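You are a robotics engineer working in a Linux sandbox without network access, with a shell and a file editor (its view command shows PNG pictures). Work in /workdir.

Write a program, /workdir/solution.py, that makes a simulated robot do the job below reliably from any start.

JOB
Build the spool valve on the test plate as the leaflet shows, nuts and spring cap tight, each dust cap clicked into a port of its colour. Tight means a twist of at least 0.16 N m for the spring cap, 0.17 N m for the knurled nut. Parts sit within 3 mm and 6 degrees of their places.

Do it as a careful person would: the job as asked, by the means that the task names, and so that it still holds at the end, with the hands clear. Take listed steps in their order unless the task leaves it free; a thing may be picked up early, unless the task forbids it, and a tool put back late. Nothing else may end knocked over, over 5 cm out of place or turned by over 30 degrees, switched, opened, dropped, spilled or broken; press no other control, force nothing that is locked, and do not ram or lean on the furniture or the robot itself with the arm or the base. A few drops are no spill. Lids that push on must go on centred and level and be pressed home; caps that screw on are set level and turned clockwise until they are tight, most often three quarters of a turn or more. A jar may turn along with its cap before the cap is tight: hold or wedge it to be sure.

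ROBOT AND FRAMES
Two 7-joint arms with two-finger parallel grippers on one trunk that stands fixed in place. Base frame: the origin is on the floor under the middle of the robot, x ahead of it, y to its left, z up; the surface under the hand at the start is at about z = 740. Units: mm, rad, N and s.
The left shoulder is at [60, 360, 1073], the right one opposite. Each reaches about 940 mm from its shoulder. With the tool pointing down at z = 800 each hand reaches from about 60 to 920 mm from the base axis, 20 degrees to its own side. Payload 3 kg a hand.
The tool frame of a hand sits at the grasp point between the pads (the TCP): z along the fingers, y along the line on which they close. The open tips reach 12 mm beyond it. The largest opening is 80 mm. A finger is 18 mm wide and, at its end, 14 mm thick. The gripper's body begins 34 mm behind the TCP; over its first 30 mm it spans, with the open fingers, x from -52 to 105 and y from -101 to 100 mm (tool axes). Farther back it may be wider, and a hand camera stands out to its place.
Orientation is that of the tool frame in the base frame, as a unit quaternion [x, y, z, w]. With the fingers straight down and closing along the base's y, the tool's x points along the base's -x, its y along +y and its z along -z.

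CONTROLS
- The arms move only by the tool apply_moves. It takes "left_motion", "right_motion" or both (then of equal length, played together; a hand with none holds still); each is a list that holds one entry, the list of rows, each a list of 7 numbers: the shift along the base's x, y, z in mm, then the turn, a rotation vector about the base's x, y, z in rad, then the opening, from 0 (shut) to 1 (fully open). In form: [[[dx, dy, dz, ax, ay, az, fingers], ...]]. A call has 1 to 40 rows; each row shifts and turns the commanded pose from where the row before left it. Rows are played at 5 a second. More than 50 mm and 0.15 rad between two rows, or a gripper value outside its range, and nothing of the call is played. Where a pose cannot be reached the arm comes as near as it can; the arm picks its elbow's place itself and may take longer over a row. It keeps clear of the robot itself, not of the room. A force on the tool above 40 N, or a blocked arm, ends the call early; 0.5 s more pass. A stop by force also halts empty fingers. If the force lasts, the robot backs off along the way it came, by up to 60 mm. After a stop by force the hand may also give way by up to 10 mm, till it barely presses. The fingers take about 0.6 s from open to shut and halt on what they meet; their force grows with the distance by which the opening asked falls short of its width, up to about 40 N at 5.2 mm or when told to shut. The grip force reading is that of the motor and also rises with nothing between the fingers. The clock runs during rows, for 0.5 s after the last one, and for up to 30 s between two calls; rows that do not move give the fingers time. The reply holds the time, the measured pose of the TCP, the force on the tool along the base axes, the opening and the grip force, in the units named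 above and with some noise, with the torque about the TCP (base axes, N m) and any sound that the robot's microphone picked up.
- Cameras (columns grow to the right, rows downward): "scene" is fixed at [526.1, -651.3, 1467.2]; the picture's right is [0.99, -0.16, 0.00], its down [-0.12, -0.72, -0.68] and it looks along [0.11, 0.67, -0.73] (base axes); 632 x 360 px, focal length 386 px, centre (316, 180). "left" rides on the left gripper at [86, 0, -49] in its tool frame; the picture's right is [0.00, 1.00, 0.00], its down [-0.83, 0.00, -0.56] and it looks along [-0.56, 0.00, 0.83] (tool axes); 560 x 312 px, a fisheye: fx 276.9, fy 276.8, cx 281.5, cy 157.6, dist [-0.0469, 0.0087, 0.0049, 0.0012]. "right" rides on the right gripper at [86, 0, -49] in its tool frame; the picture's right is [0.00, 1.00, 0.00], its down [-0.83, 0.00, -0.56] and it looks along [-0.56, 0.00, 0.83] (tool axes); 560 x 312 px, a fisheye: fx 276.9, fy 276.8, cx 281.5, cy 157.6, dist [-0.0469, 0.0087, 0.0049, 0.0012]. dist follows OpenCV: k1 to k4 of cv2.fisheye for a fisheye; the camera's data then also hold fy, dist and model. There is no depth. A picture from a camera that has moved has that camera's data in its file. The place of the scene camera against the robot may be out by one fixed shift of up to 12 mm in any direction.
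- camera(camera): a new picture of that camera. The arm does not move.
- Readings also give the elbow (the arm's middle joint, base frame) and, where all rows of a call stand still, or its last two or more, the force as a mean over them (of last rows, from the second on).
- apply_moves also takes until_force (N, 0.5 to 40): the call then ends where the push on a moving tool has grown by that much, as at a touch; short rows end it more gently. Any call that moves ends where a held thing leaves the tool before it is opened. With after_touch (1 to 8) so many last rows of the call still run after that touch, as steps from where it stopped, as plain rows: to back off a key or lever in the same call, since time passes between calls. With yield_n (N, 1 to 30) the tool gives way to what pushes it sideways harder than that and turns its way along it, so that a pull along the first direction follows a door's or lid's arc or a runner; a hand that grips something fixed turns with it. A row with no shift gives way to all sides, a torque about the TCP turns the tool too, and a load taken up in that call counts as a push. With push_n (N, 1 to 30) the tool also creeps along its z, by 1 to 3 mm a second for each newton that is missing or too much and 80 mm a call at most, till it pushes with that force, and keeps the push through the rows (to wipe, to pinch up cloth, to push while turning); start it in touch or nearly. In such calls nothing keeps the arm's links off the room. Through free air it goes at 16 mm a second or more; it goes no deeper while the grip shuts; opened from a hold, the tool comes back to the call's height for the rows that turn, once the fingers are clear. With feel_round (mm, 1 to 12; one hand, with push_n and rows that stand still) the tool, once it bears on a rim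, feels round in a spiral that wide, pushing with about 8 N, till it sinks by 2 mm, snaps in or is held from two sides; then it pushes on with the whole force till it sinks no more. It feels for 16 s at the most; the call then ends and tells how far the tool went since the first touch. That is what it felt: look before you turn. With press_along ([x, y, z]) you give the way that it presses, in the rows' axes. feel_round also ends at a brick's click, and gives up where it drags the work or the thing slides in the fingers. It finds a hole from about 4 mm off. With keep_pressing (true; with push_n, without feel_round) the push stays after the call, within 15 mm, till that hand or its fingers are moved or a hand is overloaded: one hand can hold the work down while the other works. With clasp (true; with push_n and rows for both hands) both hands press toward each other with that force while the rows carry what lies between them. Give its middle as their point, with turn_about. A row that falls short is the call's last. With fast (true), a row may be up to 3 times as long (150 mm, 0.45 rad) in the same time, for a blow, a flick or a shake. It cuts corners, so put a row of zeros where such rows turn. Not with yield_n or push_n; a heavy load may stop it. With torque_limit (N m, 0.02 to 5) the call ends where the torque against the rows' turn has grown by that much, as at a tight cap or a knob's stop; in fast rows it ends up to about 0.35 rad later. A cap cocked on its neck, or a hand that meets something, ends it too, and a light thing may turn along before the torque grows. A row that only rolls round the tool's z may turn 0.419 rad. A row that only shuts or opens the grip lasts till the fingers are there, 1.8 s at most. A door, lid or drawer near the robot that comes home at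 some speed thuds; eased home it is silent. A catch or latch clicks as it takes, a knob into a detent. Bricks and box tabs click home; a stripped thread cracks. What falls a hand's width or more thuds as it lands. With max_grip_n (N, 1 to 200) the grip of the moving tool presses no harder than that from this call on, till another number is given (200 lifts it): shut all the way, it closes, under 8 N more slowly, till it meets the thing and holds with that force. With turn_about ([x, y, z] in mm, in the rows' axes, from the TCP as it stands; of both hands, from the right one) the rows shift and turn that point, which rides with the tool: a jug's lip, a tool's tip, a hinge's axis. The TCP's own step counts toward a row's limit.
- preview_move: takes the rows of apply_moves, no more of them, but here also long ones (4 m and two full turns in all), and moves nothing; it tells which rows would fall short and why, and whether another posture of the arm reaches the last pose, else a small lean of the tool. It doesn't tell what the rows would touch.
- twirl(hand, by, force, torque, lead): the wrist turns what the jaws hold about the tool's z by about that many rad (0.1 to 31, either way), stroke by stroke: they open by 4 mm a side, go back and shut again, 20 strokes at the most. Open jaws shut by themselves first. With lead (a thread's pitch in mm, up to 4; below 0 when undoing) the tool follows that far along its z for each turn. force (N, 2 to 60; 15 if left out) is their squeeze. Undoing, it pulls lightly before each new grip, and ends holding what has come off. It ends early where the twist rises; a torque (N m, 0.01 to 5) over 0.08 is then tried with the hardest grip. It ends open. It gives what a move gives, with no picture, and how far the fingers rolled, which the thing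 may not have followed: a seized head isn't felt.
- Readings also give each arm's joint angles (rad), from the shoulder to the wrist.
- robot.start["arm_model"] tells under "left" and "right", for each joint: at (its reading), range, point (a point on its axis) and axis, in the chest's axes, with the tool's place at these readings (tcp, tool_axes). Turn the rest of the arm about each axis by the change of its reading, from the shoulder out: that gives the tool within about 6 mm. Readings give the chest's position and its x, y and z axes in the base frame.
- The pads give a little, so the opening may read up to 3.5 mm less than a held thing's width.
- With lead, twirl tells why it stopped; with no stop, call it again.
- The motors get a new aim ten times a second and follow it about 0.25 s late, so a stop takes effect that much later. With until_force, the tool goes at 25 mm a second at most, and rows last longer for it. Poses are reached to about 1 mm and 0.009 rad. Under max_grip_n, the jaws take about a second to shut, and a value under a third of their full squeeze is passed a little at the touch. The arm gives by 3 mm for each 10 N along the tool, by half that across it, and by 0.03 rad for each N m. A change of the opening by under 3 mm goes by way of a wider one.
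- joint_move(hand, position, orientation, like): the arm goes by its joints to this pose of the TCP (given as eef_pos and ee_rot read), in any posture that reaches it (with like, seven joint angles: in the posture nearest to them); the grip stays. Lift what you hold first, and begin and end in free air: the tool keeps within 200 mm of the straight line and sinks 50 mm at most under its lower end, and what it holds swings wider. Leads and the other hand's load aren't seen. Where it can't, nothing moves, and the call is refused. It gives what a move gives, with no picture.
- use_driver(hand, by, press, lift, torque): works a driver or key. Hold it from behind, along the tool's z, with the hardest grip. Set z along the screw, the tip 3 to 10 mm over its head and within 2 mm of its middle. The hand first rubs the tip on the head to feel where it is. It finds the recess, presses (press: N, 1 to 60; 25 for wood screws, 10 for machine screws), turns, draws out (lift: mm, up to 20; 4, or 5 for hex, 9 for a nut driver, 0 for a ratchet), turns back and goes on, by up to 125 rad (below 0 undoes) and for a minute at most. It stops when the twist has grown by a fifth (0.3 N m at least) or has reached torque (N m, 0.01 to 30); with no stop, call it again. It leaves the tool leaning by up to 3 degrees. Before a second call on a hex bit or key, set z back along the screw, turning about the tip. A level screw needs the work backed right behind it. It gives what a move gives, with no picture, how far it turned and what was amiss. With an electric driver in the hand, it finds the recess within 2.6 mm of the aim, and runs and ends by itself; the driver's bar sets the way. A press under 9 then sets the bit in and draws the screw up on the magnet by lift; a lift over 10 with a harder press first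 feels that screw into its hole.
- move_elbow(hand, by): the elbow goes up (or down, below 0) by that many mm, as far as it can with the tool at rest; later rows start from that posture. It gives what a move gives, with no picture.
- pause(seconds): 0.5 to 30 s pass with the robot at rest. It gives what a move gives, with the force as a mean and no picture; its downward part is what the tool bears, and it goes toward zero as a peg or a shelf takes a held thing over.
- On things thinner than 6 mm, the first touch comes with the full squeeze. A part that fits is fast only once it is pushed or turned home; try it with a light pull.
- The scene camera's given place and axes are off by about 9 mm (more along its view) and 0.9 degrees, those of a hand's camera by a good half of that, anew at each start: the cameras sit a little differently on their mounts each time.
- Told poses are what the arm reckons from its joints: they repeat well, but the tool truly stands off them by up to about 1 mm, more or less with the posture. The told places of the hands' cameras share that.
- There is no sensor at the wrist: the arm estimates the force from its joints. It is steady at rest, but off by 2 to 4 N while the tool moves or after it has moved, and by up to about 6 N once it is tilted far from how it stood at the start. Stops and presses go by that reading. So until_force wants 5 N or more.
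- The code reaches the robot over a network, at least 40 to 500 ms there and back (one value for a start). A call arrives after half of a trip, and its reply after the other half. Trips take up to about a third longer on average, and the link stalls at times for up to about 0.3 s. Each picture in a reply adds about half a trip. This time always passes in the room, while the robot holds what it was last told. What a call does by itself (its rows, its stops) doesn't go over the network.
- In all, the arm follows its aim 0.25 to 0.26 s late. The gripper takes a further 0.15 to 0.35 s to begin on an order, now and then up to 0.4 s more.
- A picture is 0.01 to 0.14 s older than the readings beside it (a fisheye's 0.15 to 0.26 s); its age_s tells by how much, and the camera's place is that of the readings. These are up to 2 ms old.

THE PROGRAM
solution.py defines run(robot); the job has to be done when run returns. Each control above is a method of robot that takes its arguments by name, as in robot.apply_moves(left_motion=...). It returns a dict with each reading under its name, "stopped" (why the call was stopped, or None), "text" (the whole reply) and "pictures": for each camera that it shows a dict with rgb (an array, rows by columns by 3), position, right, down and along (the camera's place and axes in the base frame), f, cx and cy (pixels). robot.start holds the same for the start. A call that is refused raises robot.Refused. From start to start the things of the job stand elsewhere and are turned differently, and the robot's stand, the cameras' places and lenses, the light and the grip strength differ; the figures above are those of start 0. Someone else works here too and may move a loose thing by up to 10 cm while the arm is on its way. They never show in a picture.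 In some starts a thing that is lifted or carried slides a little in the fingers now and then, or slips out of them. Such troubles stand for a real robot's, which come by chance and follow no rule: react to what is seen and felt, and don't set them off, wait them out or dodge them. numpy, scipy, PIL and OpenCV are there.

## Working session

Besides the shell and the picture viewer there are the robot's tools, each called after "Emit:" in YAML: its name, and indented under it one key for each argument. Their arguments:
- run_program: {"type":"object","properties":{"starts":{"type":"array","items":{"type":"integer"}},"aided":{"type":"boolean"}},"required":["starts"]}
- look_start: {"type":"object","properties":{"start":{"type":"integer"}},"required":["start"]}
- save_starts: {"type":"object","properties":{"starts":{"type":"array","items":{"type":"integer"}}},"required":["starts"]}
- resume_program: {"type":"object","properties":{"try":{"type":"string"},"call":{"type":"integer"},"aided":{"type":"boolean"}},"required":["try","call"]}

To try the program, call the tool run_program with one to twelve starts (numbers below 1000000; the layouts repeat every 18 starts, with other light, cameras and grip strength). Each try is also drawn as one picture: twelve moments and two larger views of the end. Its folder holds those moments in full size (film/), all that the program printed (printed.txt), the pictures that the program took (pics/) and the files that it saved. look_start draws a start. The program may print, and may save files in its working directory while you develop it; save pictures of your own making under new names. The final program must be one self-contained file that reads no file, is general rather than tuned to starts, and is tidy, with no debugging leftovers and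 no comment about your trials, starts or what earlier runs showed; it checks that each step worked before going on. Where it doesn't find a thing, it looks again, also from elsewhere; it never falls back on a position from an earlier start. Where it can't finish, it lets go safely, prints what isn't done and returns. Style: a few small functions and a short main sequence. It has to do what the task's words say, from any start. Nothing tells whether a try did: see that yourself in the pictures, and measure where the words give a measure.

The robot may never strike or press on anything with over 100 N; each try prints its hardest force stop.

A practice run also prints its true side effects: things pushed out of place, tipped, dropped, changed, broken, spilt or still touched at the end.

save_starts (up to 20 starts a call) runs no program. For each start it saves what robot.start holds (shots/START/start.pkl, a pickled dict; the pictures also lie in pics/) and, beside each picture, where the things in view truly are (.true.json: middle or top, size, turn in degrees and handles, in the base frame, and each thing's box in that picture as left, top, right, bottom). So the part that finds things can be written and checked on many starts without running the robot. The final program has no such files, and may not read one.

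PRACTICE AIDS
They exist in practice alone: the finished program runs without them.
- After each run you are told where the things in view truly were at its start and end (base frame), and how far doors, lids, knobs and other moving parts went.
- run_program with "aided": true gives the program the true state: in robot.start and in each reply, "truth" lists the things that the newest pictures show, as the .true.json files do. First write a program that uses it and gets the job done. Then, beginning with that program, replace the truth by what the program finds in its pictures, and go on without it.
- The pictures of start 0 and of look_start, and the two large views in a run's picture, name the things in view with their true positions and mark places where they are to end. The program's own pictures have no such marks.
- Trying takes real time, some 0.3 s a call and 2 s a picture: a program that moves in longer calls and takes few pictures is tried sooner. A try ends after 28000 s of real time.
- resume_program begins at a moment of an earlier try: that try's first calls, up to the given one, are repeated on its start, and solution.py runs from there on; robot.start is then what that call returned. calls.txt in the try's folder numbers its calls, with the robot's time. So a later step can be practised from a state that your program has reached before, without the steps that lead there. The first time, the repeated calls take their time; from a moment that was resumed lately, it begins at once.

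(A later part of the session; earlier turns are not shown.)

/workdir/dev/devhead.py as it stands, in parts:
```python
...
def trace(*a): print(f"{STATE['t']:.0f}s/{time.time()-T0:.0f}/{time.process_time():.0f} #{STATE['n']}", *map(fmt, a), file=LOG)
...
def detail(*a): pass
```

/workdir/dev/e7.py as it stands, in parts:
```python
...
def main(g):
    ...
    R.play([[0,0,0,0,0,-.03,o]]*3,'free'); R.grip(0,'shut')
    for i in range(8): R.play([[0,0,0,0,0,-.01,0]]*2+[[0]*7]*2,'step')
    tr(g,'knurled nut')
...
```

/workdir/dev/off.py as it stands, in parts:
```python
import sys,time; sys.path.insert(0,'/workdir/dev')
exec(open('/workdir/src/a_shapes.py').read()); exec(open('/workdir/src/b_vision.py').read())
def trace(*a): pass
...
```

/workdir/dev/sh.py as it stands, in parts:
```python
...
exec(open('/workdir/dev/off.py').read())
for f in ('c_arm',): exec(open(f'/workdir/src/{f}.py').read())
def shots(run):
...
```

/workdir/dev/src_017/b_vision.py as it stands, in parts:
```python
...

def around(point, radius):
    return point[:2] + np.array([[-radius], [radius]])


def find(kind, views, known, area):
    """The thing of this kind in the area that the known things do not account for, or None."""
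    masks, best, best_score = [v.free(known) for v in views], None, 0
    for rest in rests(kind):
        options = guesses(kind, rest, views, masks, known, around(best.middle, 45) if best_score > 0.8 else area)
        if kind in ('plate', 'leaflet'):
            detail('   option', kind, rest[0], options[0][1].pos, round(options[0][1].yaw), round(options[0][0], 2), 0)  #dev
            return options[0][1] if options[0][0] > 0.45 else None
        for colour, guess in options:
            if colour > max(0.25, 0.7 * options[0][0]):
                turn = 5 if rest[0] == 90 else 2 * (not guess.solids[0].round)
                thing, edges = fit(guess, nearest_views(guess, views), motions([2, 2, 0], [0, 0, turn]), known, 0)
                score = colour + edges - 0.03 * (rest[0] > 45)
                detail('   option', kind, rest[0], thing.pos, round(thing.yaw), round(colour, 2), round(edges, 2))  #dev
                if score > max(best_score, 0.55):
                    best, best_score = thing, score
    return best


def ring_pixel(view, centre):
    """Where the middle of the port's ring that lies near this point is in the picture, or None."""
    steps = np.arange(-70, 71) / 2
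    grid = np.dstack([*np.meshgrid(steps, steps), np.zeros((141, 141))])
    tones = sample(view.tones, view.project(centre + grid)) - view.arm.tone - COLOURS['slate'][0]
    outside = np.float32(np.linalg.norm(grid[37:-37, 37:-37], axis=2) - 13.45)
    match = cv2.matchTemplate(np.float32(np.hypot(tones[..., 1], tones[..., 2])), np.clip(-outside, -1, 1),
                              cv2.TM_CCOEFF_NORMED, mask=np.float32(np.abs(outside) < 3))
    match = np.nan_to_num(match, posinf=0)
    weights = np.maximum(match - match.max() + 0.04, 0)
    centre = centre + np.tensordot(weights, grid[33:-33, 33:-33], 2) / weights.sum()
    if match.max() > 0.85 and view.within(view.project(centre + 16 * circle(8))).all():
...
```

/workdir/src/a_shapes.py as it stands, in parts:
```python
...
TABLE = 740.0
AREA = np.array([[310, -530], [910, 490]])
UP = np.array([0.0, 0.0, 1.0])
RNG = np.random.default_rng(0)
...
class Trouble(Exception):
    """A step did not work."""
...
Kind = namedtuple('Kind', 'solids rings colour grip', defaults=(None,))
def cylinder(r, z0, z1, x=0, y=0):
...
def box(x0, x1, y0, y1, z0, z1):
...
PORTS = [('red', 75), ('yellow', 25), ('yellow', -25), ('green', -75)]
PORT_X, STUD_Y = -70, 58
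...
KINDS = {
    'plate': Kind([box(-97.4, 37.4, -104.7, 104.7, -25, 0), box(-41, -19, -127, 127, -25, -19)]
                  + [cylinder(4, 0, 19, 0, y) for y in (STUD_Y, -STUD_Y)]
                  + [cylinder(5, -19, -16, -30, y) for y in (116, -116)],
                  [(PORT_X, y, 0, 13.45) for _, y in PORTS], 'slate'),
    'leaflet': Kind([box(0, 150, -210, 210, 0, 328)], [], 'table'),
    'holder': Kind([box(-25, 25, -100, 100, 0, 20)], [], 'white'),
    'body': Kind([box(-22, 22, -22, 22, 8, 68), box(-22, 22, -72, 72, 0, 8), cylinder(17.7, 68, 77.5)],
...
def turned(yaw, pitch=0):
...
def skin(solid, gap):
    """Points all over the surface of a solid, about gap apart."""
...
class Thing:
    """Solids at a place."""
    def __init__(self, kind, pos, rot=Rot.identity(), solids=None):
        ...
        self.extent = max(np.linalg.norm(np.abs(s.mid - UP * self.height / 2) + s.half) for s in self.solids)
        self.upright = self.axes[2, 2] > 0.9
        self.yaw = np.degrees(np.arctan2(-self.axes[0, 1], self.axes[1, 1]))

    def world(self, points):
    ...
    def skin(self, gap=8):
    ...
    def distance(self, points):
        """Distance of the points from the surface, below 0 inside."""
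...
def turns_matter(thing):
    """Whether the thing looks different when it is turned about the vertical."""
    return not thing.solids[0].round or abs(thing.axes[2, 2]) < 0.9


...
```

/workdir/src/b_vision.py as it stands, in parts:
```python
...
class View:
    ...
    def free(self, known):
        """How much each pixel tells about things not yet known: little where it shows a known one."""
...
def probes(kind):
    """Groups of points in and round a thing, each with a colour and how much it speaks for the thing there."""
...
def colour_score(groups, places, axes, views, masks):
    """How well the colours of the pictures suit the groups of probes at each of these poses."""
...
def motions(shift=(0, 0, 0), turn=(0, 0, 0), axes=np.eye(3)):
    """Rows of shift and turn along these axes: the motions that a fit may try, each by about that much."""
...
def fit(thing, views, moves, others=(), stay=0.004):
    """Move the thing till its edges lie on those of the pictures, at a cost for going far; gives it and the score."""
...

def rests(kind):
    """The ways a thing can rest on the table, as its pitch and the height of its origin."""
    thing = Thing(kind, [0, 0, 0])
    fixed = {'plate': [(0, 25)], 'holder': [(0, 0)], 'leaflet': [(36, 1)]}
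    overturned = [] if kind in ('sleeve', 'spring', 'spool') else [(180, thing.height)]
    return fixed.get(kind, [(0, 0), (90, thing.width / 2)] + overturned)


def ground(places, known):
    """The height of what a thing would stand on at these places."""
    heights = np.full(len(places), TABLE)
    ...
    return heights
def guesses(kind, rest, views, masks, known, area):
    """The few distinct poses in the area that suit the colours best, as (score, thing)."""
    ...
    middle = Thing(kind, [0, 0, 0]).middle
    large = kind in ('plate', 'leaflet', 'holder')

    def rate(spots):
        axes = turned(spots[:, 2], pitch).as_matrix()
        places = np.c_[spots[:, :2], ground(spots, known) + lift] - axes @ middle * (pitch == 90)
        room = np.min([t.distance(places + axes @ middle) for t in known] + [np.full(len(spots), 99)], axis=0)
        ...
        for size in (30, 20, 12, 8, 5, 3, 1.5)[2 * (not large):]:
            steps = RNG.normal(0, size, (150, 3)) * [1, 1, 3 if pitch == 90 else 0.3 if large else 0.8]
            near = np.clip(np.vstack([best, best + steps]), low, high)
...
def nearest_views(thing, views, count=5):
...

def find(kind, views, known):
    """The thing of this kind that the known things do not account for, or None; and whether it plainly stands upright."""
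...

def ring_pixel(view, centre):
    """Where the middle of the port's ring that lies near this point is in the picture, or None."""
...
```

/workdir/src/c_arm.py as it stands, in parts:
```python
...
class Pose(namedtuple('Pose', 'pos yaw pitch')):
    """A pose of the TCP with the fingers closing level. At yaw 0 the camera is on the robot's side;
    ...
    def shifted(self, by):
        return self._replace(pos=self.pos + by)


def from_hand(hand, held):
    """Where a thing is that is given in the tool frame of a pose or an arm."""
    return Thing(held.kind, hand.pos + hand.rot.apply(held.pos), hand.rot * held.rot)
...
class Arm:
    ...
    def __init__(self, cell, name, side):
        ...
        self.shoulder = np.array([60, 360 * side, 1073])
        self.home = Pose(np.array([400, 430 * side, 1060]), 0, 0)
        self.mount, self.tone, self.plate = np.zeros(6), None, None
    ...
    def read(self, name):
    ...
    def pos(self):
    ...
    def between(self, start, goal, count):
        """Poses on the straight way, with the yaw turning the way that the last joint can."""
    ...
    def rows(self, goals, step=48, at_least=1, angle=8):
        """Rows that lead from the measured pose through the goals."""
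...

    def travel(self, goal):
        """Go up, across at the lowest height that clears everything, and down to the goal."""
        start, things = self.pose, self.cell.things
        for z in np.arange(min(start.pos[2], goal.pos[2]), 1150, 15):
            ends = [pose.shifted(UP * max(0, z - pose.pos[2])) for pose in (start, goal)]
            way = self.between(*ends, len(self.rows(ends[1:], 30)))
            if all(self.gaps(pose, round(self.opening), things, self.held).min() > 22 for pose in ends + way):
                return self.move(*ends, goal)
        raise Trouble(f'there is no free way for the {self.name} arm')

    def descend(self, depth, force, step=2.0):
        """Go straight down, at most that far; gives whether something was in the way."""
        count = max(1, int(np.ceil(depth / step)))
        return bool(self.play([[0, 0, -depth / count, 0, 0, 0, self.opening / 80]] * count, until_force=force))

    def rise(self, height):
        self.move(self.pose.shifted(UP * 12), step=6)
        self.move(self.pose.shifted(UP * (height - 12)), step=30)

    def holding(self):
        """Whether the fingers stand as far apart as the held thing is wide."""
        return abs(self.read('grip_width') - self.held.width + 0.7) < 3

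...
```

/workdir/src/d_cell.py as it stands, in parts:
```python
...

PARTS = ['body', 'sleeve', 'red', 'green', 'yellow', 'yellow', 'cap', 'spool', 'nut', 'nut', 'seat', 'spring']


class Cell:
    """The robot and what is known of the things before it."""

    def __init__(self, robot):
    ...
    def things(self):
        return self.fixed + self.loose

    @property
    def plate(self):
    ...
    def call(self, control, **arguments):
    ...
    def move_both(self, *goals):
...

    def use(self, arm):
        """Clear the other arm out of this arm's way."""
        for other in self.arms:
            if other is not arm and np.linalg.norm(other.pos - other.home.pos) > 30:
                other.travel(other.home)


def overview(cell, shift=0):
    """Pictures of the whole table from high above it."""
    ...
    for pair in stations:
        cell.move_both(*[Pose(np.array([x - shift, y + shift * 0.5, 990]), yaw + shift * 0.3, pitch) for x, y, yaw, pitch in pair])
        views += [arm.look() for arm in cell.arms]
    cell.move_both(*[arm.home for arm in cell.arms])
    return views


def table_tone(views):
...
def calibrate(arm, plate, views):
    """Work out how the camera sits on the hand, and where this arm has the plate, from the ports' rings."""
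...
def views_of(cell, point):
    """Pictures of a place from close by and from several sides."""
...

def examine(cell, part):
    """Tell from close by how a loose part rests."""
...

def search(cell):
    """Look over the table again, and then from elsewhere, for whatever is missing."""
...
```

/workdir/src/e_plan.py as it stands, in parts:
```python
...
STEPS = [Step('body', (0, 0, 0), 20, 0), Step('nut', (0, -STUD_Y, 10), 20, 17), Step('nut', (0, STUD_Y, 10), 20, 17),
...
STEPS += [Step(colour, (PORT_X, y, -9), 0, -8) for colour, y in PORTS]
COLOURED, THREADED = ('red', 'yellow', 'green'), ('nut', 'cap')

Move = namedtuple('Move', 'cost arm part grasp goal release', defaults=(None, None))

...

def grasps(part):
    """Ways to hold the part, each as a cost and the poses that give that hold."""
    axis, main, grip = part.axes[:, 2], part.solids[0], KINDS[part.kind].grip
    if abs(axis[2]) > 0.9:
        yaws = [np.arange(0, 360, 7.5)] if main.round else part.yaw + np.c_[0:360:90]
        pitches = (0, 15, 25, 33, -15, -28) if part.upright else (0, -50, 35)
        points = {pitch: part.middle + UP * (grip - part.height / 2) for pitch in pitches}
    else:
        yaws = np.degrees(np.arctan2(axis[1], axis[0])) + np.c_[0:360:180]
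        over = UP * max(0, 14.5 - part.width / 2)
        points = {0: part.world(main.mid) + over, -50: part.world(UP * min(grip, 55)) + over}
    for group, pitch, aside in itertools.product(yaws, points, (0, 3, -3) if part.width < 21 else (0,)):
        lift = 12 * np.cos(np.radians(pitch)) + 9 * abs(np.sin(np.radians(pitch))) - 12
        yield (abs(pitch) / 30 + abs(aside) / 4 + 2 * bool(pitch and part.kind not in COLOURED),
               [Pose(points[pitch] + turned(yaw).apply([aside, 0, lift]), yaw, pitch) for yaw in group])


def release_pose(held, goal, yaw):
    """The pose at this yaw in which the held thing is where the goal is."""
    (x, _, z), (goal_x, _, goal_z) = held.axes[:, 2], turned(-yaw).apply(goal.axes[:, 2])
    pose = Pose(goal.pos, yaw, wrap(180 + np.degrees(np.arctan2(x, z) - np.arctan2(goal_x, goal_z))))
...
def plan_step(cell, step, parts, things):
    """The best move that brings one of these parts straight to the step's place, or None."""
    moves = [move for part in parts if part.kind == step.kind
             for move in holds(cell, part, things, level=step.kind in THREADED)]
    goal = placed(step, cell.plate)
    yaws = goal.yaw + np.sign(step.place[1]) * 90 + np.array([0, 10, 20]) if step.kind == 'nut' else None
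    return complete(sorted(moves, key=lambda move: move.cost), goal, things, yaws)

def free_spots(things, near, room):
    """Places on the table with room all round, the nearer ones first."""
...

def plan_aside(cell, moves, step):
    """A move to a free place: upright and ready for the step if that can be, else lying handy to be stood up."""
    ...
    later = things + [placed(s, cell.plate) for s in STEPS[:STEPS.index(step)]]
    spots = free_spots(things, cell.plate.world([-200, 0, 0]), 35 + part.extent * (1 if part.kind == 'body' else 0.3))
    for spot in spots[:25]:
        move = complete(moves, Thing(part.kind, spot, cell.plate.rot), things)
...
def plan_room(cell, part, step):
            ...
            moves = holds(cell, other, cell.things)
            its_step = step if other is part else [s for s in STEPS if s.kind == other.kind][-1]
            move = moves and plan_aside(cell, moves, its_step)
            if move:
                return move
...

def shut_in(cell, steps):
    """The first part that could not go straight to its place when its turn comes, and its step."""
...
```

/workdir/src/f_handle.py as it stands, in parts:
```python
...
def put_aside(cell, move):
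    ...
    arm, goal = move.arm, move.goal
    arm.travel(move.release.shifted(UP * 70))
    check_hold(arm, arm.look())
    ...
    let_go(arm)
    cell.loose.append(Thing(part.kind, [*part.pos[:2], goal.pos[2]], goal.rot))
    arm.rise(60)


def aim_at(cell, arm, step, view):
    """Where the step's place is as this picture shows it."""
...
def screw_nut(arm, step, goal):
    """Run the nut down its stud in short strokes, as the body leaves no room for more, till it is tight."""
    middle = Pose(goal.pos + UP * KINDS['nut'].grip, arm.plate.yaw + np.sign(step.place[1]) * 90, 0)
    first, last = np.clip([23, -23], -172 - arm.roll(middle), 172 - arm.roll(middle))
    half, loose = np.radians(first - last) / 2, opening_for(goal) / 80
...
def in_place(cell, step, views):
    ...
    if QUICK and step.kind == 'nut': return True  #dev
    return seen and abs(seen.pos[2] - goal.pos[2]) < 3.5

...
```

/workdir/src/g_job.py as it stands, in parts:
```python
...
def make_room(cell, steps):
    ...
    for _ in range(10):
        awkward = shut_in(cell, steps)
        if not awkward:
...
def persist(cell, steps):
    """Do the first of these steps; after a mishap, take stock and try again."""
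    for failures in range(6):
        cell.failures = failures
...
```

View /workdir/dev/sh.png

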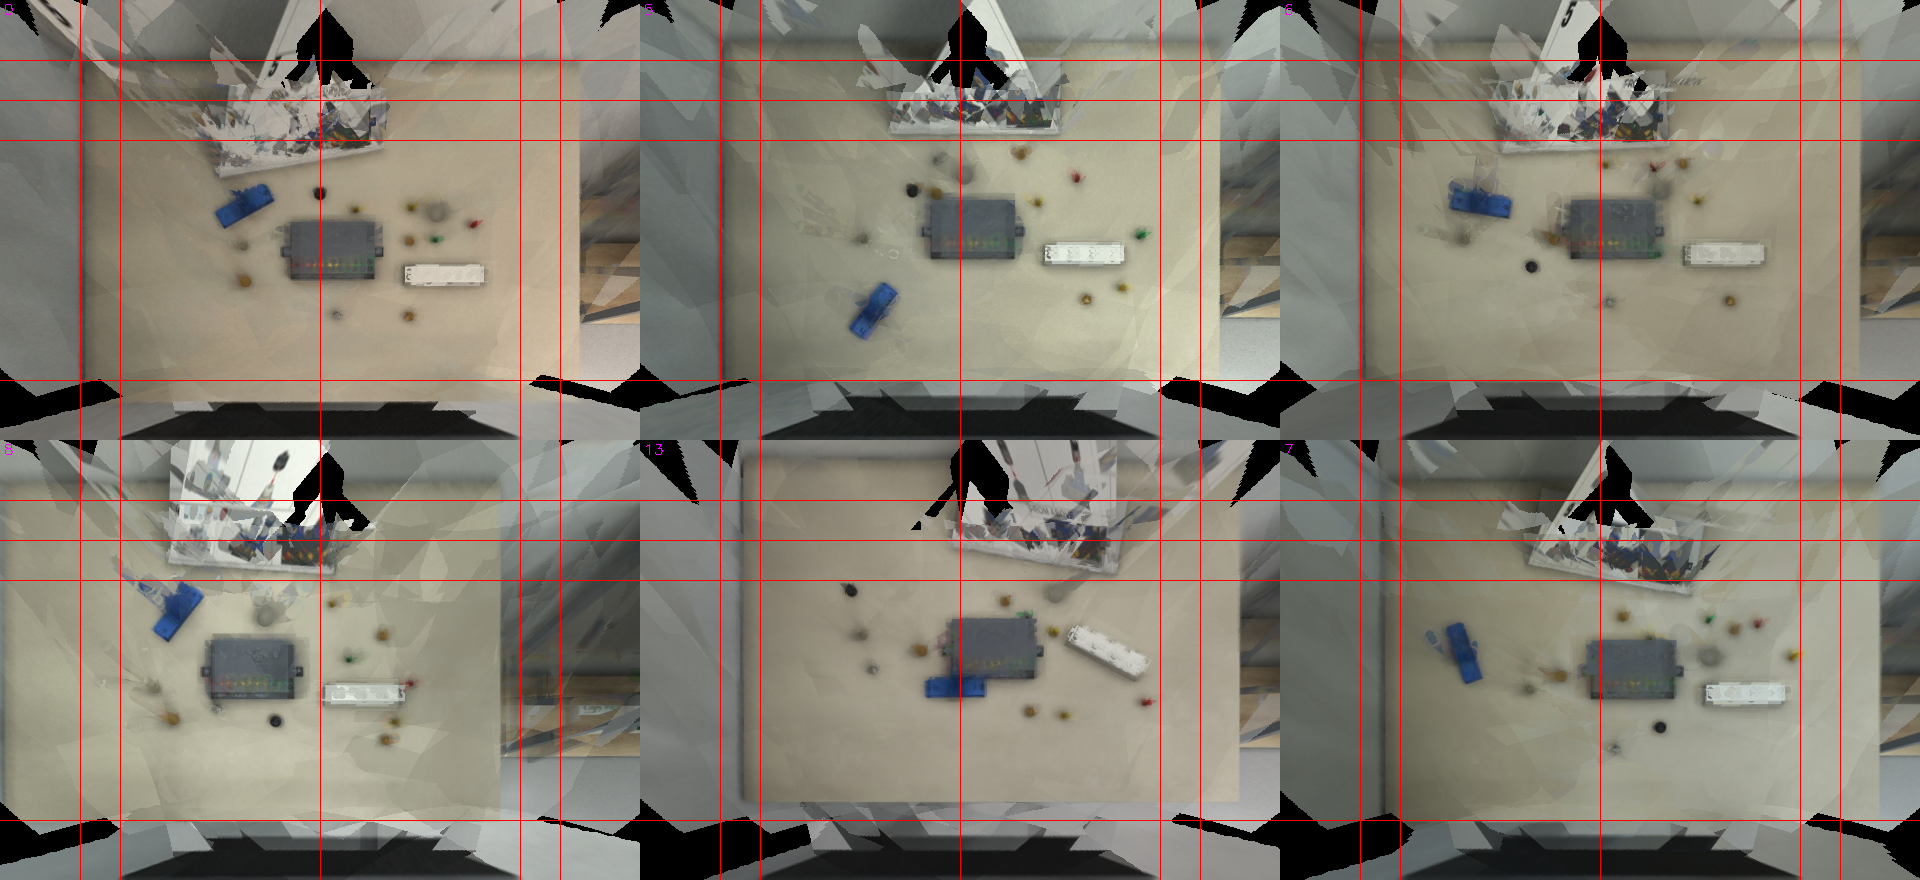

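```bash
cd /workdir && python3 - <<'EOF'
def sub(f, a, b, n=1):
    p=f'/workdir/src/{f}.py'; s=open(p).read(); assert s.count(a)>=1, (f,a); assert n!=1 or s.count(a)==1,(f,a); open(p,'w').write(s.replace(a,b))
def cut(f, a, b, new):
    p=f'/workdir/src/{f}.py'; s=open(p).read(); i=s.index(a); j=s.index(b,i) if b else len(s); open(p,'w').write(s[:i]+new+s[j:])
# shapes
sub('a_shapes',"AREA = np.array([[310, -530], [910, 490]])\n","")
sub('a_shapes',"""    'holder': Kind(""","""    'walls': Kind([box(-500, 600, 625, 700, -25, 900), box(455, 600, -700, 700, -25, 900)], [], None),
    'holder': Kind(""")
sub('a_shapes',"        self.upright = self.axes[2, 2] > 0.9\n","        self.upright, self.lying = self.axes[2, 2] > 0.995, abs(self.axes[2, 2]) < 0.1\n")
sub('a_shapes',"abs(thing.axes[2, 2]) < 0.9\n","abs(thing.axes[2, 2]) < 0.995\n")
# vision
cut('b_vision','def rests(kind)','def ground','''def rests(kind):
    """The ways a thing can rest, as its pitch and the height of its origin or, on its side, of its middle."""
    thing = Thing(kind, [0, 0, 0])
    fixed = {'plate': [(0, 25)], 'holder': [(0, 0)], 'leaflet': [(36, 1)]}
    overturned = [] if kind in ('sleeve', 'spring', 'spool') else [(180, thing.height)]
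    leaning = [(pitch, thing.width / 2 + thing.height / 6) for pitch in (70, 110) if thing.height > 60]
    return fixed.get(kind, [(0, 0), (90, thing.width / 2)] + overturned + leaning)


''')
sub('b_vision',"    large = kind in ('plate', 'leaflet', 'holder')\n","    large, sideways = kind in ('plate', 'leaflet', 'holder'), 45 < pitch < 135\n")
sub('b_vision',"axes @ middle * (pitch == 90)","axes @ middle * sideways")
sub('b_vision',"3 if pitch == 90 else","3 if sideways else")
cut('b_vision','def find(kind','def ring_pixel','''def around(point, radius):
    return point[:2] + np.array([[-radius], [radius]])


def swung(thing, angle):
    """The thing, turned about the vertical through its middle."""
    return Thing(thing.kind, thing.middle + turned(angle).apply(thing.pos - thing.middle), turned(angle) * thing.rot)


def find(kind, views, known, masks, area, headings=1):
    """Poses that the pictures suggest for a thing of this kind in the area, as (score, thing), the best first."""
    found = []
    for view in views:
        view.cache.clear()
    for rest in rests(kind):
        options, leaning = guesses(kind, rest, views, masks, known, area), rest[0] in (70, 110)
        if kind in ('plate', 'leaflet'):
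            return [option for option in options if option[0] > 0.45]
        for colour, guess in options:
            if colour > max(0.2, 0.7 * options[0][0]):
                count = headings if turns_matter(guess) and guess is options[0][1] else 1
                for start in [swung(guess, 360 * k / count) for k in range(count)]:
                    moves = motions([2, 2, 3 * leaning], [0, 5 * leaning, 7 * turns_matter(guess)], turned(start.yaw).as_matrix())
                    thing, edges = fit(start, nearest_views(guess, views), moves, known, 0)
                    fitted = colour_score(probes(kind), thing.pos[None], thing.axes[None], views, masks)[0]
                    found.append(((colour + fitted) / 4 + edges - 0.05 * leaning, thing))
                    detail('   option', kind, rest[0], thing.middle, round(thing.yaw), round((colour + fitted) / 4, 2), round(edges, 2))  #dev
        found.sort(key=lambda pair: -pair[0])
        if found and found[0][0] > 0.6:
            area = around(found[0][1].middle, 60)
    return [option for option in found if option[0] > 0.42]


''')
# arm
sub('c_arm',"[400, 430 * side, 1060]","[400, 390 * side, 1060]")
sub('c_arm','''        return self._replace(pos=self.pos + by)
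''','''        return self._replace(pos=self.pos + by)

    def at_height(self, z):
        return self.shifted(UP * (z - self.pos[2]))
''')
cut('c_arm','    def travel(self','    def descend','''    def travel(self, goal):
        """Go across to the goal clear of everything: high up with an empty hand, low and gently with a part."""
        start, things, route = self.pose, self.cell.things, []
        way = [start] + self.between(start, goal, len(self.rows([goal.at_height(start.pos[2])], 19 if self.held else 45)))
        z = start.pos[2] if self.held else max(880, min(start.pos[2], goal.pos[2]))
        for pose, ahead in zip(way, way[1:] + [goal]):
            while min(self.gaps(p.at_height(z), round(self.opening), things, self.held).min() for p in (pose, ahead)) < 22:
                z += 8
                if z > 1150:
                    raise Trouble(f'there is no free way for the {self.name} arm')
            route.append(pose.at_height(z if self.held else max(z, pose.pos[2])))
        self.move(*route, goal, step=22 if self.held else 48)

    def park(self):
        """Go home, and there take up the posture with the elbow on top, from which it drifts during work."""
        if np.linalg.norm(self.pos - self.home.pos) > 30:
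            self.travel(self.home)
        if abs(self.read('joint angles')[2]) > 0.1:
            self.cell.call('joint_move', hand=self.name, position=self.home.pos.tolist(),
                           orientation=self.home.rot.as_quat().tolist(), like=[-0.1, -0.62, 0, 2.7, 0, 1.07, -0.1])

''')
sub('c_arm',"self.move(self.pose.shifted(UP * (height - 12)), step=30)","self.move(self.pose.shifted(UP * (height - 12)), step=15 if self.held else 30)")
sub('c_arm',"[400, 390 * side, 1060]","[400.0, 390 * side, 1060]")
# cell
cut('d_cell','    def use(self','def overview','''    def use(self, arm):
        """Clear the other arm out of this arm's way; this one goes home first if its elbow has drifted far."""
        for each in sorted(self.arms, key=lambda each: each is arm):
            if each is not arm or abs(each.read('joint angles')[2]) > 0.6:
                each.park()


''')
sub('d_cell',"    cell.move_both(*[arm.home for arm in cell.arms])\n","    cell.move_both(*[arm.home for arm in cell.arms])\n    cell.use(None)\n")
sub('d_cell',"y + shift * 0.5, 990","y - shift * 0.3, 990")
sub('d_cell',"        return self.fixed + self.loose\n","        return self.fixed + self.loose\n")
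cut('d_cell','def examine',None,'''def free_masks(views, known, on_plate):
    """The views' masks for a search. Where a part may have fallen on the plate, only its fittings are left out."""
    known = [thing for thing in known if thing.kind != 'walls']
    if on_plate:
        fittings = known[0].solids[1:] + [cylinder(13.5, -1, 0, PORT_X, y) for _, y in PORTS]
        known = [Thing('plate', known[0].pos, known[0].rot, fittings)] + known[1:]
    return [view.free(known) for view in views]


def examine(cell, part):
    """Tell from close by how a loose part rests, if it is there at all."""
    views = views_of(cell, part.middle)
    cell.loose.remove(part)
    found = find(part.kind, views, cell.things, free_masks(views, cell.things, True), around(part.middle, 45), 8)
    if found:
        cell.loose.append(found[0][1])
        cell.compare('examined', found[0][1], 'score', found[0][0], 'next', [(round(s, 2), round(t.axes[2, 2], 1), round(t.yaw)) for s, t in found[1:] if (t.rot * found[0][1].rot.inv()).magnitude() > 0.3][:2])  #dev
    else: trace('examined nothing', part.kind, part.middle)  #dev


def locate_missing(cell, views, earlier=None):
    """Find what is missing in these pictures. Parts get a close look unless they plainly stand as expected."""
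    doubtful = []
    for kind in cell.missing:
        area = cell.plate.pos[:2] + (BEHIND if kind == 'leaflet' else BENCH)
        found = find(kind, views, cell.things, free_masks(views, cell.things, earlier is not None), area)
        if found:
            score, thing = found[0]
            (cell.loose if kind in PARTS else cell.fixed).append(thing)
            plain = all(rival.upright for near, rival in found if near > score - 0.06)
            moved = earlier is not None and all(np.linalg.norm(old.pos - thing.pos) > 6 for old in earlier)
            doubtful += [thing] * (kind in PARTS and (moved or not plain))
            cell.compare('found', thing, score, plain, moved)  #dev
    for part in doubtful:
        examine(cell, part)


def survey(cell):
    """Find the plate, calibrate both cameras on it, and find everything else."""
    views = []
    for shift in (0, 60):
        views += overview(cell, shift)
        for arm in cell.arms:
            arm.tone = table_tone([v for v in views if v.arm is arm])
        found = find('plate', views, [], free_masks(views, [], False), WITHIN_REACH)
        if found:
            break
    else:
        raise Trouble('the plate is not to be seen')
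    cell.fixed = [found[0][1]]
    for arm in cell.arms:
        calibrate(arm, cell.plate, views)
    place, rot = np.mean([arm.plate.pos for arm in cell.arms], axis=0), cell.arms[0].plate.rot
    cell.fixed = [Thing('plate', place, rot), Thing('walls', place, rot)]
    locate_missing(cell, views)


def take_stock(cell):
    """While something is missing, look over the table again, and then from elsewhere, and find all parts anew."""
    earlier, views = list(cell.loose), []
    for shift in (0, 60):
        if cell.missing:
            cell.use(None)
            views += overview(cell, shift)
            cell.loose.clear()
            locate_missing(cell, views, earlier)
''')
sub('d_cell',"'nut', 'nut', 'seat', 'spring']\n","""'nut', 'nut', 'seat', 'spring']

# Areas to search, as two corners: in the base frame for the plate, and from the plate for the rest.
WITHIN_REACH = np.array([[400, -400], [900, 400]])
BENCH, BEHIND = np.array([[-370, -580], [260, 580]]), np.array([[60, -400], [400, 400]])
""")
sub('g_job',"search(cell)","take_stock(cell)")
# plan
cut('e_plan','def grasps(part)','def release_pose','''def grasps(part):
    """Ways to hold the part, each as a cost and the poses that give that hold."""
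    axis, main, grip = part.axes[:, 2], part.solids[0], KINDS[part.kind].grip
    ways = [np.cross(UP, axis)] if main.round else [way for way in part.axes.T[:2] if abs(way[2]) < 0.3]
    yaws = [[np.degrees(np.arctan2(-x, y)) + turn] for x, y, _ in ways for turn in (0, 180)]
    if abs(axis[2]) > 0.995:
        yaws = [np.arange(0, 360, 7.5)] if main.round else yaws
        pitches = (0, 15, 25, 33, -15, -28, -45) if part.upright else (0, -50, 35)
        points = {pitch: part.middle + UP * (grip - part.height / 2) for pitch in pitches}
    else:
        over = UP * max(0, 14.5 - part.width / 2)
        points = {pitch: part.world(main.mid) + over for pitch in (0, 25, -25)}
        points[-50] = part.world(UP * min(grip, 55)) + over
    for group, pitch, aside in itertools.product(yaws, points, (0, 3, -3) if part.width < 21 else (0,)):
        lift = 12 * np.cos(np.radians(pitch)) + 9 * abs(np.sin(np.radians(pitch))) - 12
        yield (abs(pitch) / 30 + abs(aside) / 4 + 2 * bool(pitch and part.kind not in COLOURED),
               [Pose(points[pitch] + turned(yaw).apply([aside, 0, lift]), yaw, pitch) for yaw in group])


''')
sub('e_plan','''    moves = [move for part in parts if part.kind == step.kind
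''','''    moves = [move for part in parts if part.kind == step.kind and (part.upright or part.lying)
''')
sub('e_plan','''def free_spots(''','''def nut_pose(step, plate):
    """The middle of the hand's strokes on a nut: the hand stands out from the body."""
    return Pose(plate.world(step.place) + UP * KINDS['nut'].grip, plate.yaw + np.sign(step.place[1]) * 90, 0)


def in_the_way(cell, step, part):
    """Whether a loose part lies on the plate, or where the hand swings during this step."""
    middle = nut_pose(step, cell.plate)
    swing = [middle._replace(yaw=middle.yaw + turn) for turn in range(-STROKE, STROKE + 1, 7) if step.kind == 'nut']
    return (ground(part.skin(), [cell.plate]).max() > TABLE + 20
            or any(cell.arms[0].gaps(pose, 36, [part])[1] < 7 for pose in swing))


def free_spots(''')
sub('e_plan',"    yaws = goal.yaw + np.sign(step.place[1]) * 90 + np.array([0, 10, 20]) if step.kind == 'nut' else None","    yaws = nut_pose(step, cell.plate).yaw + np.array([0, 10, 20]) if step.kind == 'nut' else None")
sub('e_plan',"('red', 'yellow', 'green'), ('nut', 'cap')\n","('red', 'yellow', 'green'), ('nut', 'cap')\nSTROKE = 23\n")
sub('e_plan','''    spots = free_spots(things, cell.plate.world([-200, 0, 0]), 35 + part.extent * (1 if part.kind == 'body' else 0.3))
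''','''    spots = free_spots(cell.plate, things, 35 + part.extent * (1 if part.kind == 'body' else 0.3))
''')
cut('e_plan','def free_spots(','def plan_aside','''def free_spots(plate, things, room):
    """Places on the table with room all round, those before the plate first."""
    spots = plate.world([[x, y, -25] for x in range(-330, 30, 30) for y in range(-420, 421, 30) if np.hypot(x, y) > 195])
    spots = spots[(spots[:, 0] > 390) & (np.abs(spots[:, 1]) < 400)]
    gaps = np.min([thing.distance(spots + UP * 10) for thing in things], axis=0)
    costs = np.linalg.norm(spots - plate.world([-200, 0, 0]), axis=1) + 5 * np.maximum(0, room + 60 - gaps)
    return [spots[k] for k in np.argsort(costs) if gaps[k] > room]


''')
cut('e_plan','def shut_in',None,'''def last_step(kind):
    return [step for step in STEPS if step.kind == kind][-1]


def awkward_part(cell, steps):
    """The first part that will be in the way, or cannot go straight to its place in its turn; and its step."""
    parts, built = list(cell.loose), []
    for step in steps:
        move = plan_step(cell, step, parts, cell.fixed + built + parts)
        for part in parts:
            if not (move and part is move.part) and in_the_way(cell, step, part):
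                return part, step if part.kind == step.kind else last_step(part.kind)
        if move:
            parts.remove(move.part)
        elif any(part.kind == step.kind for part in parts):
            return next(part for part in parts if part.kind == step.kind), step
        built.append(placed(step, cell.plate))
    return None
''')
sub('e_plan','''            its_step = step if other is part else [s for s in STEPS if s.kind == other.kind][-1]
            move = moves and plan_aside(cell, moves, its_step)
''','''            move = moves and plan_aside(cell, moves, step if other is part else last_step(other.kind))
''')
sub('g_job',"shut_in(","awkward_part(")
sub('g_job',"in range(6)","in range(8)")
# handle
sub('f_handle','''    middle = Pose(goal.pos + UP * KINDS['nut'].grip, arm.plate.yaw + np.sign(step.place[1]) * 90, 0)
    first, last = np.clip([23, -23],''','''    middle = nut_pose(step, arm.plate)._replace(pos=goal.pos + UP * KINDS['nut'].grip)
    first, last = np.clip([STROKE, -STROKE],''')
sub('f_handle',"return seen and abs(seen.pos[2] - goal.pos[2]) < 3.5","return seen and -5 < seen.pos[2] - goal.pos[2] < 3.5")
sub('f_handle','''    cell.loose.append(Thing(part.kind, [*part.pos[:2], goal.pos[2]], goal.rot))
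    arm.rise(60)
''','''    cell.loose.append(Thing(part.kind, [*part.pos[:2], goal.pos[2]], goal.rot))
    arm.rise(60)
    if not move.part.upright:
        examine(cell, cell.loose[-1])
''')
sub('f_handle',"arm.travel(move.release.shifted(UP * 70))","arm.travel(move.release.shifted(UP * 35))")
EOF
cat dev/p2.py | head -30
```

```text
exec(open('/workdir/dev/p1.py').read().split('from multiprocessing')[0])
def setup(s):
    S,T=survey0(s); TT=[truth_thing(t) for t in T]
    for t,q in zip(list(TT),T):
        if q['tilt']>45 and t.kind=='yellow': TT[TT.index(t)]=Thing('yellow',np.array(q['centre'])-turned(HEAD,90).apply(UP*11),turned(HEAD,90))
    cell=Cell(types.SimpleNamespace(start={})); cell.fixed=[Thing('plate',PL[s])]+[t for t in TT if t.kind in('leaflet','holder')]; cell.loose=[t for t in TT if t.kind not in('leaflet','holder')]
    return cell
if __name__=='__main__':
  c=setup(5); part=[t for t in c.loose if t.kind=='spring'][0]; arm=c.arms[0]
  for p in (15,25,33):
    for y in (-60,-45,-30,-20,-5,10,30):
        po=Pose(part.pos+UP*25,y,p); g=arm.gaps(po,29,c.things)[1:]; print(p,y,round(arm.spare_reach(po)),[(t.kind,round(x)) for t,x in zip(c.things,g) if x<8 and t is not part])
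  c=setup(13); part=[t for t in c.loose if not t.upright][0]
  for m in holds(c,part,c.things): print(m.cost,m.arm.name,m.grasp)
  for yaw in (180,135,-135,90,-90):
    rot=turned(yaw,90); goal=Thing('yellow',np.array([500,0,749.7])-rot.apply(UP*11),rot); H=holds(c,goal,c.fixed); print(yaw,[(round(m.cost,1),m.arm.name[0],round(m.grasp.yaw),m.grasp.pitch) for m in H if m.grasp.pitch])
    for m in H:
        if m.grasp.pitch: 
            p=release_pose(m.grasp.holding(goal),Thing('yellow',[500,0,740]),0); print('  ',p,m.arm.gaps(p,28,[]))
```

```bash
cd /workdir && wc -l src/*.py && ls dev runs && cat dev/build.py && cat src/a_shapes.py
```

```text
  178 src/a_shapes.py
  302 src/b_vision.py
  196 src/c_arm.py
  189 src/d_cell.py
  177 src/e_plan.py
  188 src/f_handle.py
   80 src/g_job.py
 1310 total
dev:
base.py
build.py
c1.py
c2.py
cal18.pkl
cam.py
data.py
devhead.py
e1.py
e2.py
e3.py
e4.py
e5.py
e6.py
e7.py
e8.py
e9.py
fit0.pkl
fit1.py
g1.py
g2.py
g3.py
g4.py
g5.py
ins.py
lay.py
lay1.png
lay2.png
lib1.py
lib2.py
mont.py
o1.py
o2.py
o3.py
o4.py
o5.py
o6.py
off.py
offcal.pkl
or1.py
p1.py
p2.py
p3.py
pairs.pkl
pl1.py
s1.py
sh.png
sh.py
show.py
sl0.py
sl1.py
src_017
t1.py
t2.py
tmp.py
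tr.py
x1.py
x2.py
z.py

runs:
002_start8
003_start0
004_start0
005_start0
006_start0
007_start0
008_start0
009_start0
010_start0
011_start0
012_start0
013_start0
013_start1
013_start2
013_start3
013_start4
013_start5
014_start10
014_start11
014_start12
014_start13
014_start14
014_start15
014_start16
014_start17
014_start6
014_start7
014_start8
014_start9
015_start11
015_start13
015_start15
015_start8
016_start0
016_start1
016_start13
016_start15
016_start8
016_start9
017_start1
017_start10
017_start11
017_start12
017_start14
017_start15
017_start2
017_start3
017_start4
017_start5
017_start6
017_start7
018_start0
018_start1
018_start13
018_start3
018_start4
018_start5
018_start6
018_start7
018_start8
019_start5
020_start5
import sys,glob
src=''.join(open(f).read() for f in sorted(glob.glob('/workdir/src/*.py')))
if 'final' in sys.argv: src=''.join(l for l in src.splitlines(True) if not l.rstrip().endswith('#dev'))
else: src+='\n'+''.join(open(f).read() for f in sys.argv[1:] if f!='quick')+open('/workdir/dev/devhead.py').read()+('QUICK=True\n' if 'quick' in sys.argv else '')
open('/workdir/solution.py','w').write(src); compile(src,'solution.py','exec'); print(src.count('\n'),'lines')
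"""Build the spool valve on its test plate, with two arms and their hand cameras.

Lengths are in mm, yaw and pitch in degrees. The origin of a part is the middle of its foot; that of
the plate is the valve's axis on its top face, with the ports on the side of negative x.
"""
import contextlib
import functools
import itertools
import re
from collections import Counter, namedtuple

import cv2
import numpy as np
from scipy.optimize import least_squares
from scipy.spatial.transform import Rotation as Rot

TABLE = 740.0
UP = np.array([0.0, 0.0, 1.0])
RNG = np.random.default_rng(0)
cv2.setNumThreads(1)


class Trouble(Exception):
    """A step did not work."""


# ---------------------------------------------------------------- shapes

Solid = namedtuple('Solid', 'round mid half')
Kind = namedtuple('Kind', 'solids rings colour grip', defaults=(None,))


def cylinder(r, z0, z1, x=0, y=0):
    return Solid(True, np.array([x, y, (z0 + z1) / 2]), np.array([r, r, (z1 - z0) / 2]))


def box(x0, x1, y0, y1, z0, z1):
    low, high = np.sort([[x0, y0, z0], [x1, y1, z1]], axis=0)
    return Solid(False, (low + high) / 2, (high - low) / 2)


PORTS = [('red', 75), ('yellow', 25), ('yellow', -25), ('green', -75)]
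PORT_X, STUD_Y = -70, 58
DUST_CAP = [cylinder(9.7, 9, 22), cylinder(5.7, 0, 9)]

# Rings are further round edges (x, y, z, r); grip is the height of the TCP over the foot.
KINDS = {
    'plate': Kind([box(-97.4, 37.4, -104.7, 104.7, -25, 0), box(-41, -19, -127, 127, -25, -19)]
                  + [cylinder(4, 0, 19, 0, y) for y in (STUD_Y, -STUD_Y)]
                  + [cylinder(5, -19, -16, -30, y) for y in (116, -116)],
                  [(PORT_X, y, 0, 13.45) for _, y in PORTS], 'slate'),
    'leaflet': Kind([box(0, 150, -210, 210, 0, 328)], [], 'table'),
    'walls': Kind([box(-500, 600, 625, 700, -25, 900), box(455, 600, -700, 700, -25, 900)], [], None),
    'holder': Kind([box(-25, 25, -100, 100, 0, 20)], [], 'white'),
    'body': Kind([box(-22, 22, -22, 22, 8, 68), box(-22, 22, -72, 72, 0, 8), cylinder(17.7, 68, 77.5)],
                 [(0, STUD_Y, 8, 4.3), (0, -STUD_Y, 8, 4.3), (0, 0, 78, 14.5)], 'blue', 60),
    'nut': Kind([cylinder(12.2, 4, 16), cylinder(9, 0, 4)], [(0, 0, 16, 4.2)], 'brass', 17.5),
    'sleeve': Kind([cylinder(13.8, 0.5, 87.5)], [(0, 0, 88, 11.5)], 'bronze', 88),
    'spool': Kind([cylinder(11, 1, 99)], [(0, 0, 100, 5)], 'polished', 101),
    'seat': Kind([cylinder(14.4, 0, 11), cylinder(6.3, 11, 18.5)], [], 'black', 14.5),
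    'spring': Kind([cylinder(9.9, 0.5, 25.7)], [(0, 0, 26, 7)], 'wire', 22),
    'cap': Kind([cylinder(21.5, 0, 68)], [(0, 0, 0, 18)], 'matt', 62),
    'red': Kind(DUST_CAP, [], 'red', 25),
    'yellow': Kind(DUST_CAP, [], 'yellow', 25),
    'green': Kind(DUST_CAP, [], 'green', 25),
}


def turned(yaw, pitch=0):
    return Rot.from_euler('ZY', np.stack(np.broadcast_arrays(yaw, pitch), -1), degrees=True)


def circle(n):
    a = np.arange(n) * 2 * np.pi / n
    return np.stack([np.cos(a), np.sin(a), 0 * a], -1)


def skin(solid, gap):
    """Points all over the surface of a solid, about gap apart."""
    counts = np.ceil(2 * solid.half / gap).astype(int) + 1
    grid = np.stack(np.meshgrid(*[np.linspace(-1, 1, n) for n in counts]), -1).reshape(-1, 3)
    grid = grid[np.abs(grid).max(1) == 1]
    if solid.round:
        grid[:, :2] *= (np.abs(grid[:, :2]).max(1) / (np.hypot(*grid.T[:2]) + 1e-9))[:, None]
    return solid.mid + grid * solid.half


class Thing:
    """Solids at a place."""

    def __init__(self, kind, pos, rot=Rot.identity(), solids=None):
        self.kind, self.pos, self.rot = kind, np.array(pos, float), rot
        self.solids = solids or KINDS[kind].solids
        self.axes = rot.as_matrix()
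        self.height = max(s.mid[2] + s.half[2] for s in self.solids)
        self.width = 2 * self.solids[0].half[0]
        self.middle = self.world(UP * self.height / 2)
        self.extent = max(np.linalg.norm(np.abs(s.mid - UP * self.height / 2) + s.half) for s in self.solids)
        self.upright, self.lying = self.axes[2, 2] > 0.995, abs(self.axes[2, 2]) < 0.1
        self.yaw = np.degrees(np.arctan2(-self.axes[0, 1], self.axes[1, 1]))

    def world(self, points):
        return np.asarray(points, float) @ self.axes.T + self.pos

    def local(self, points):
        return (points - self.pos) @ self.axes

    def skin(self, gap=8):
        return self.world(np.vstack([skin(s, gap) for s in self.solids]))

    def distance(self, points):
        """Distance of the points from the surface, below 0 inside."""
        points, least = self.local(points), np.inf
        for s in self.solids:
            x, y, z = np.moveaxis(np.abs(points - s.mid), -1, 0)
            side = [np.hypot(x, y) - s.half[0]] if s.round else [x - s.half[0], y - s.half[1]]
            d = np.array(side + [z - s.half[2]])
            least = np.minimum(least, np.sqrt((np.maximum(d, 0) ** 2).sum(0)) + np.minimum(d.max(0), 0))
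        return least

    def outline(self, eye):
        """Points on the edges that are seen from the eye, and the edges' directions."""
        lines, rings = [], [(np.array(ring[:3]), ring[3]) for ring in KINDS[self.kind].rings]
        for s in self.solids:
            up, to_eye = UP * s.half[2], self.local(eye) - s.mid
            if s.round:
                rings += [(s.mid + up, s.half[0]), (s.mid - up, s.half[0])]
                aside = np.arccos(min(1, s.half[0] / np.hypot(*to_eye[:2])))
                for a in np.arctan2(to_eye[1], to_eye[0]) + np.array([aside, -aside]):
                    lines.append((s.mid + s.half * [np.cos(a), np.sin(a), 0], up))
            else:
                for k, signs in itertools.product(range(3), itertools.product((1, -1), repeat=2)):
                    lines.append((s.mid + s.half * np.insert(signs, k, 0), s.half * np.eye(3)[k]))
        points, ways = [], []
        for mid, half in lines:
            n = int(np.clip(np.linalg.norm(half), 2, 24))
            points.append(mid + np.outer((2 * np.arange(n) + 1) / n - 1, half))
            ways.append(np.tile(half / np.linalg.norm(half), (n, 1)))
        for mid, r in rings:
            unit = circle(int(np.clip(3 * r, 16, 44)))
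            points.append(mid + r * unit)
            ways.append(np.cross(UP, unit))
        points, ways = self.world(np.vstack(points)), np.vstack(ways) @ self.axes.T
        seen = ~hidden(points, eye, [self], -0.15)
        return points[seen], ways[seen]


def without(things, thing):
    return [t for t in things if t is not thing]


def turns_matter(thing):
    """Whether the thing looks different when it is turned about the vertical."""
    return not thing.solids[0].round or abs(thing.axes[2, 2]) < 0.995


def hidden(points, eye, things, margin=1.0):
    """Whether the line from each point to the eye runs through one of the things."""
    length = np.linalg.norm(eye - points, axis=1)
    ways = (eye - points) / length[:, None]
    blocked = np.zeros(len(points), bool)
    for thing in things:
        along, todo = np.full(len(points), 0.7 + 2 * max(margin, 0)), np.flatnonzero(~blocked)
        for _ in range(30):
            d = thing.distance(points[todo] + ways[todo] * along[todo, None])
            blocked[todo[d < margin]] = True
            along[todo] += np.maximum(d, 1.5)
            todo = todo[(d >= margin) & (along[todo] < length[todo])]
            if not len(todo):
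                break
    return blocked


def fingers(opening):
    """The solids of the two fingers, in the tool frame."""
    w = opening / 2
    return [box(-x, x, side * (w + y0), side * (w + y1), z0, z1) for side in (1, -1)
            for x, y0, y1, z0, z1 in ((9, 0, 14, -7, 12), (10, 2, 22, -20, -7), (11, 8, 28, -36, -20))]
```

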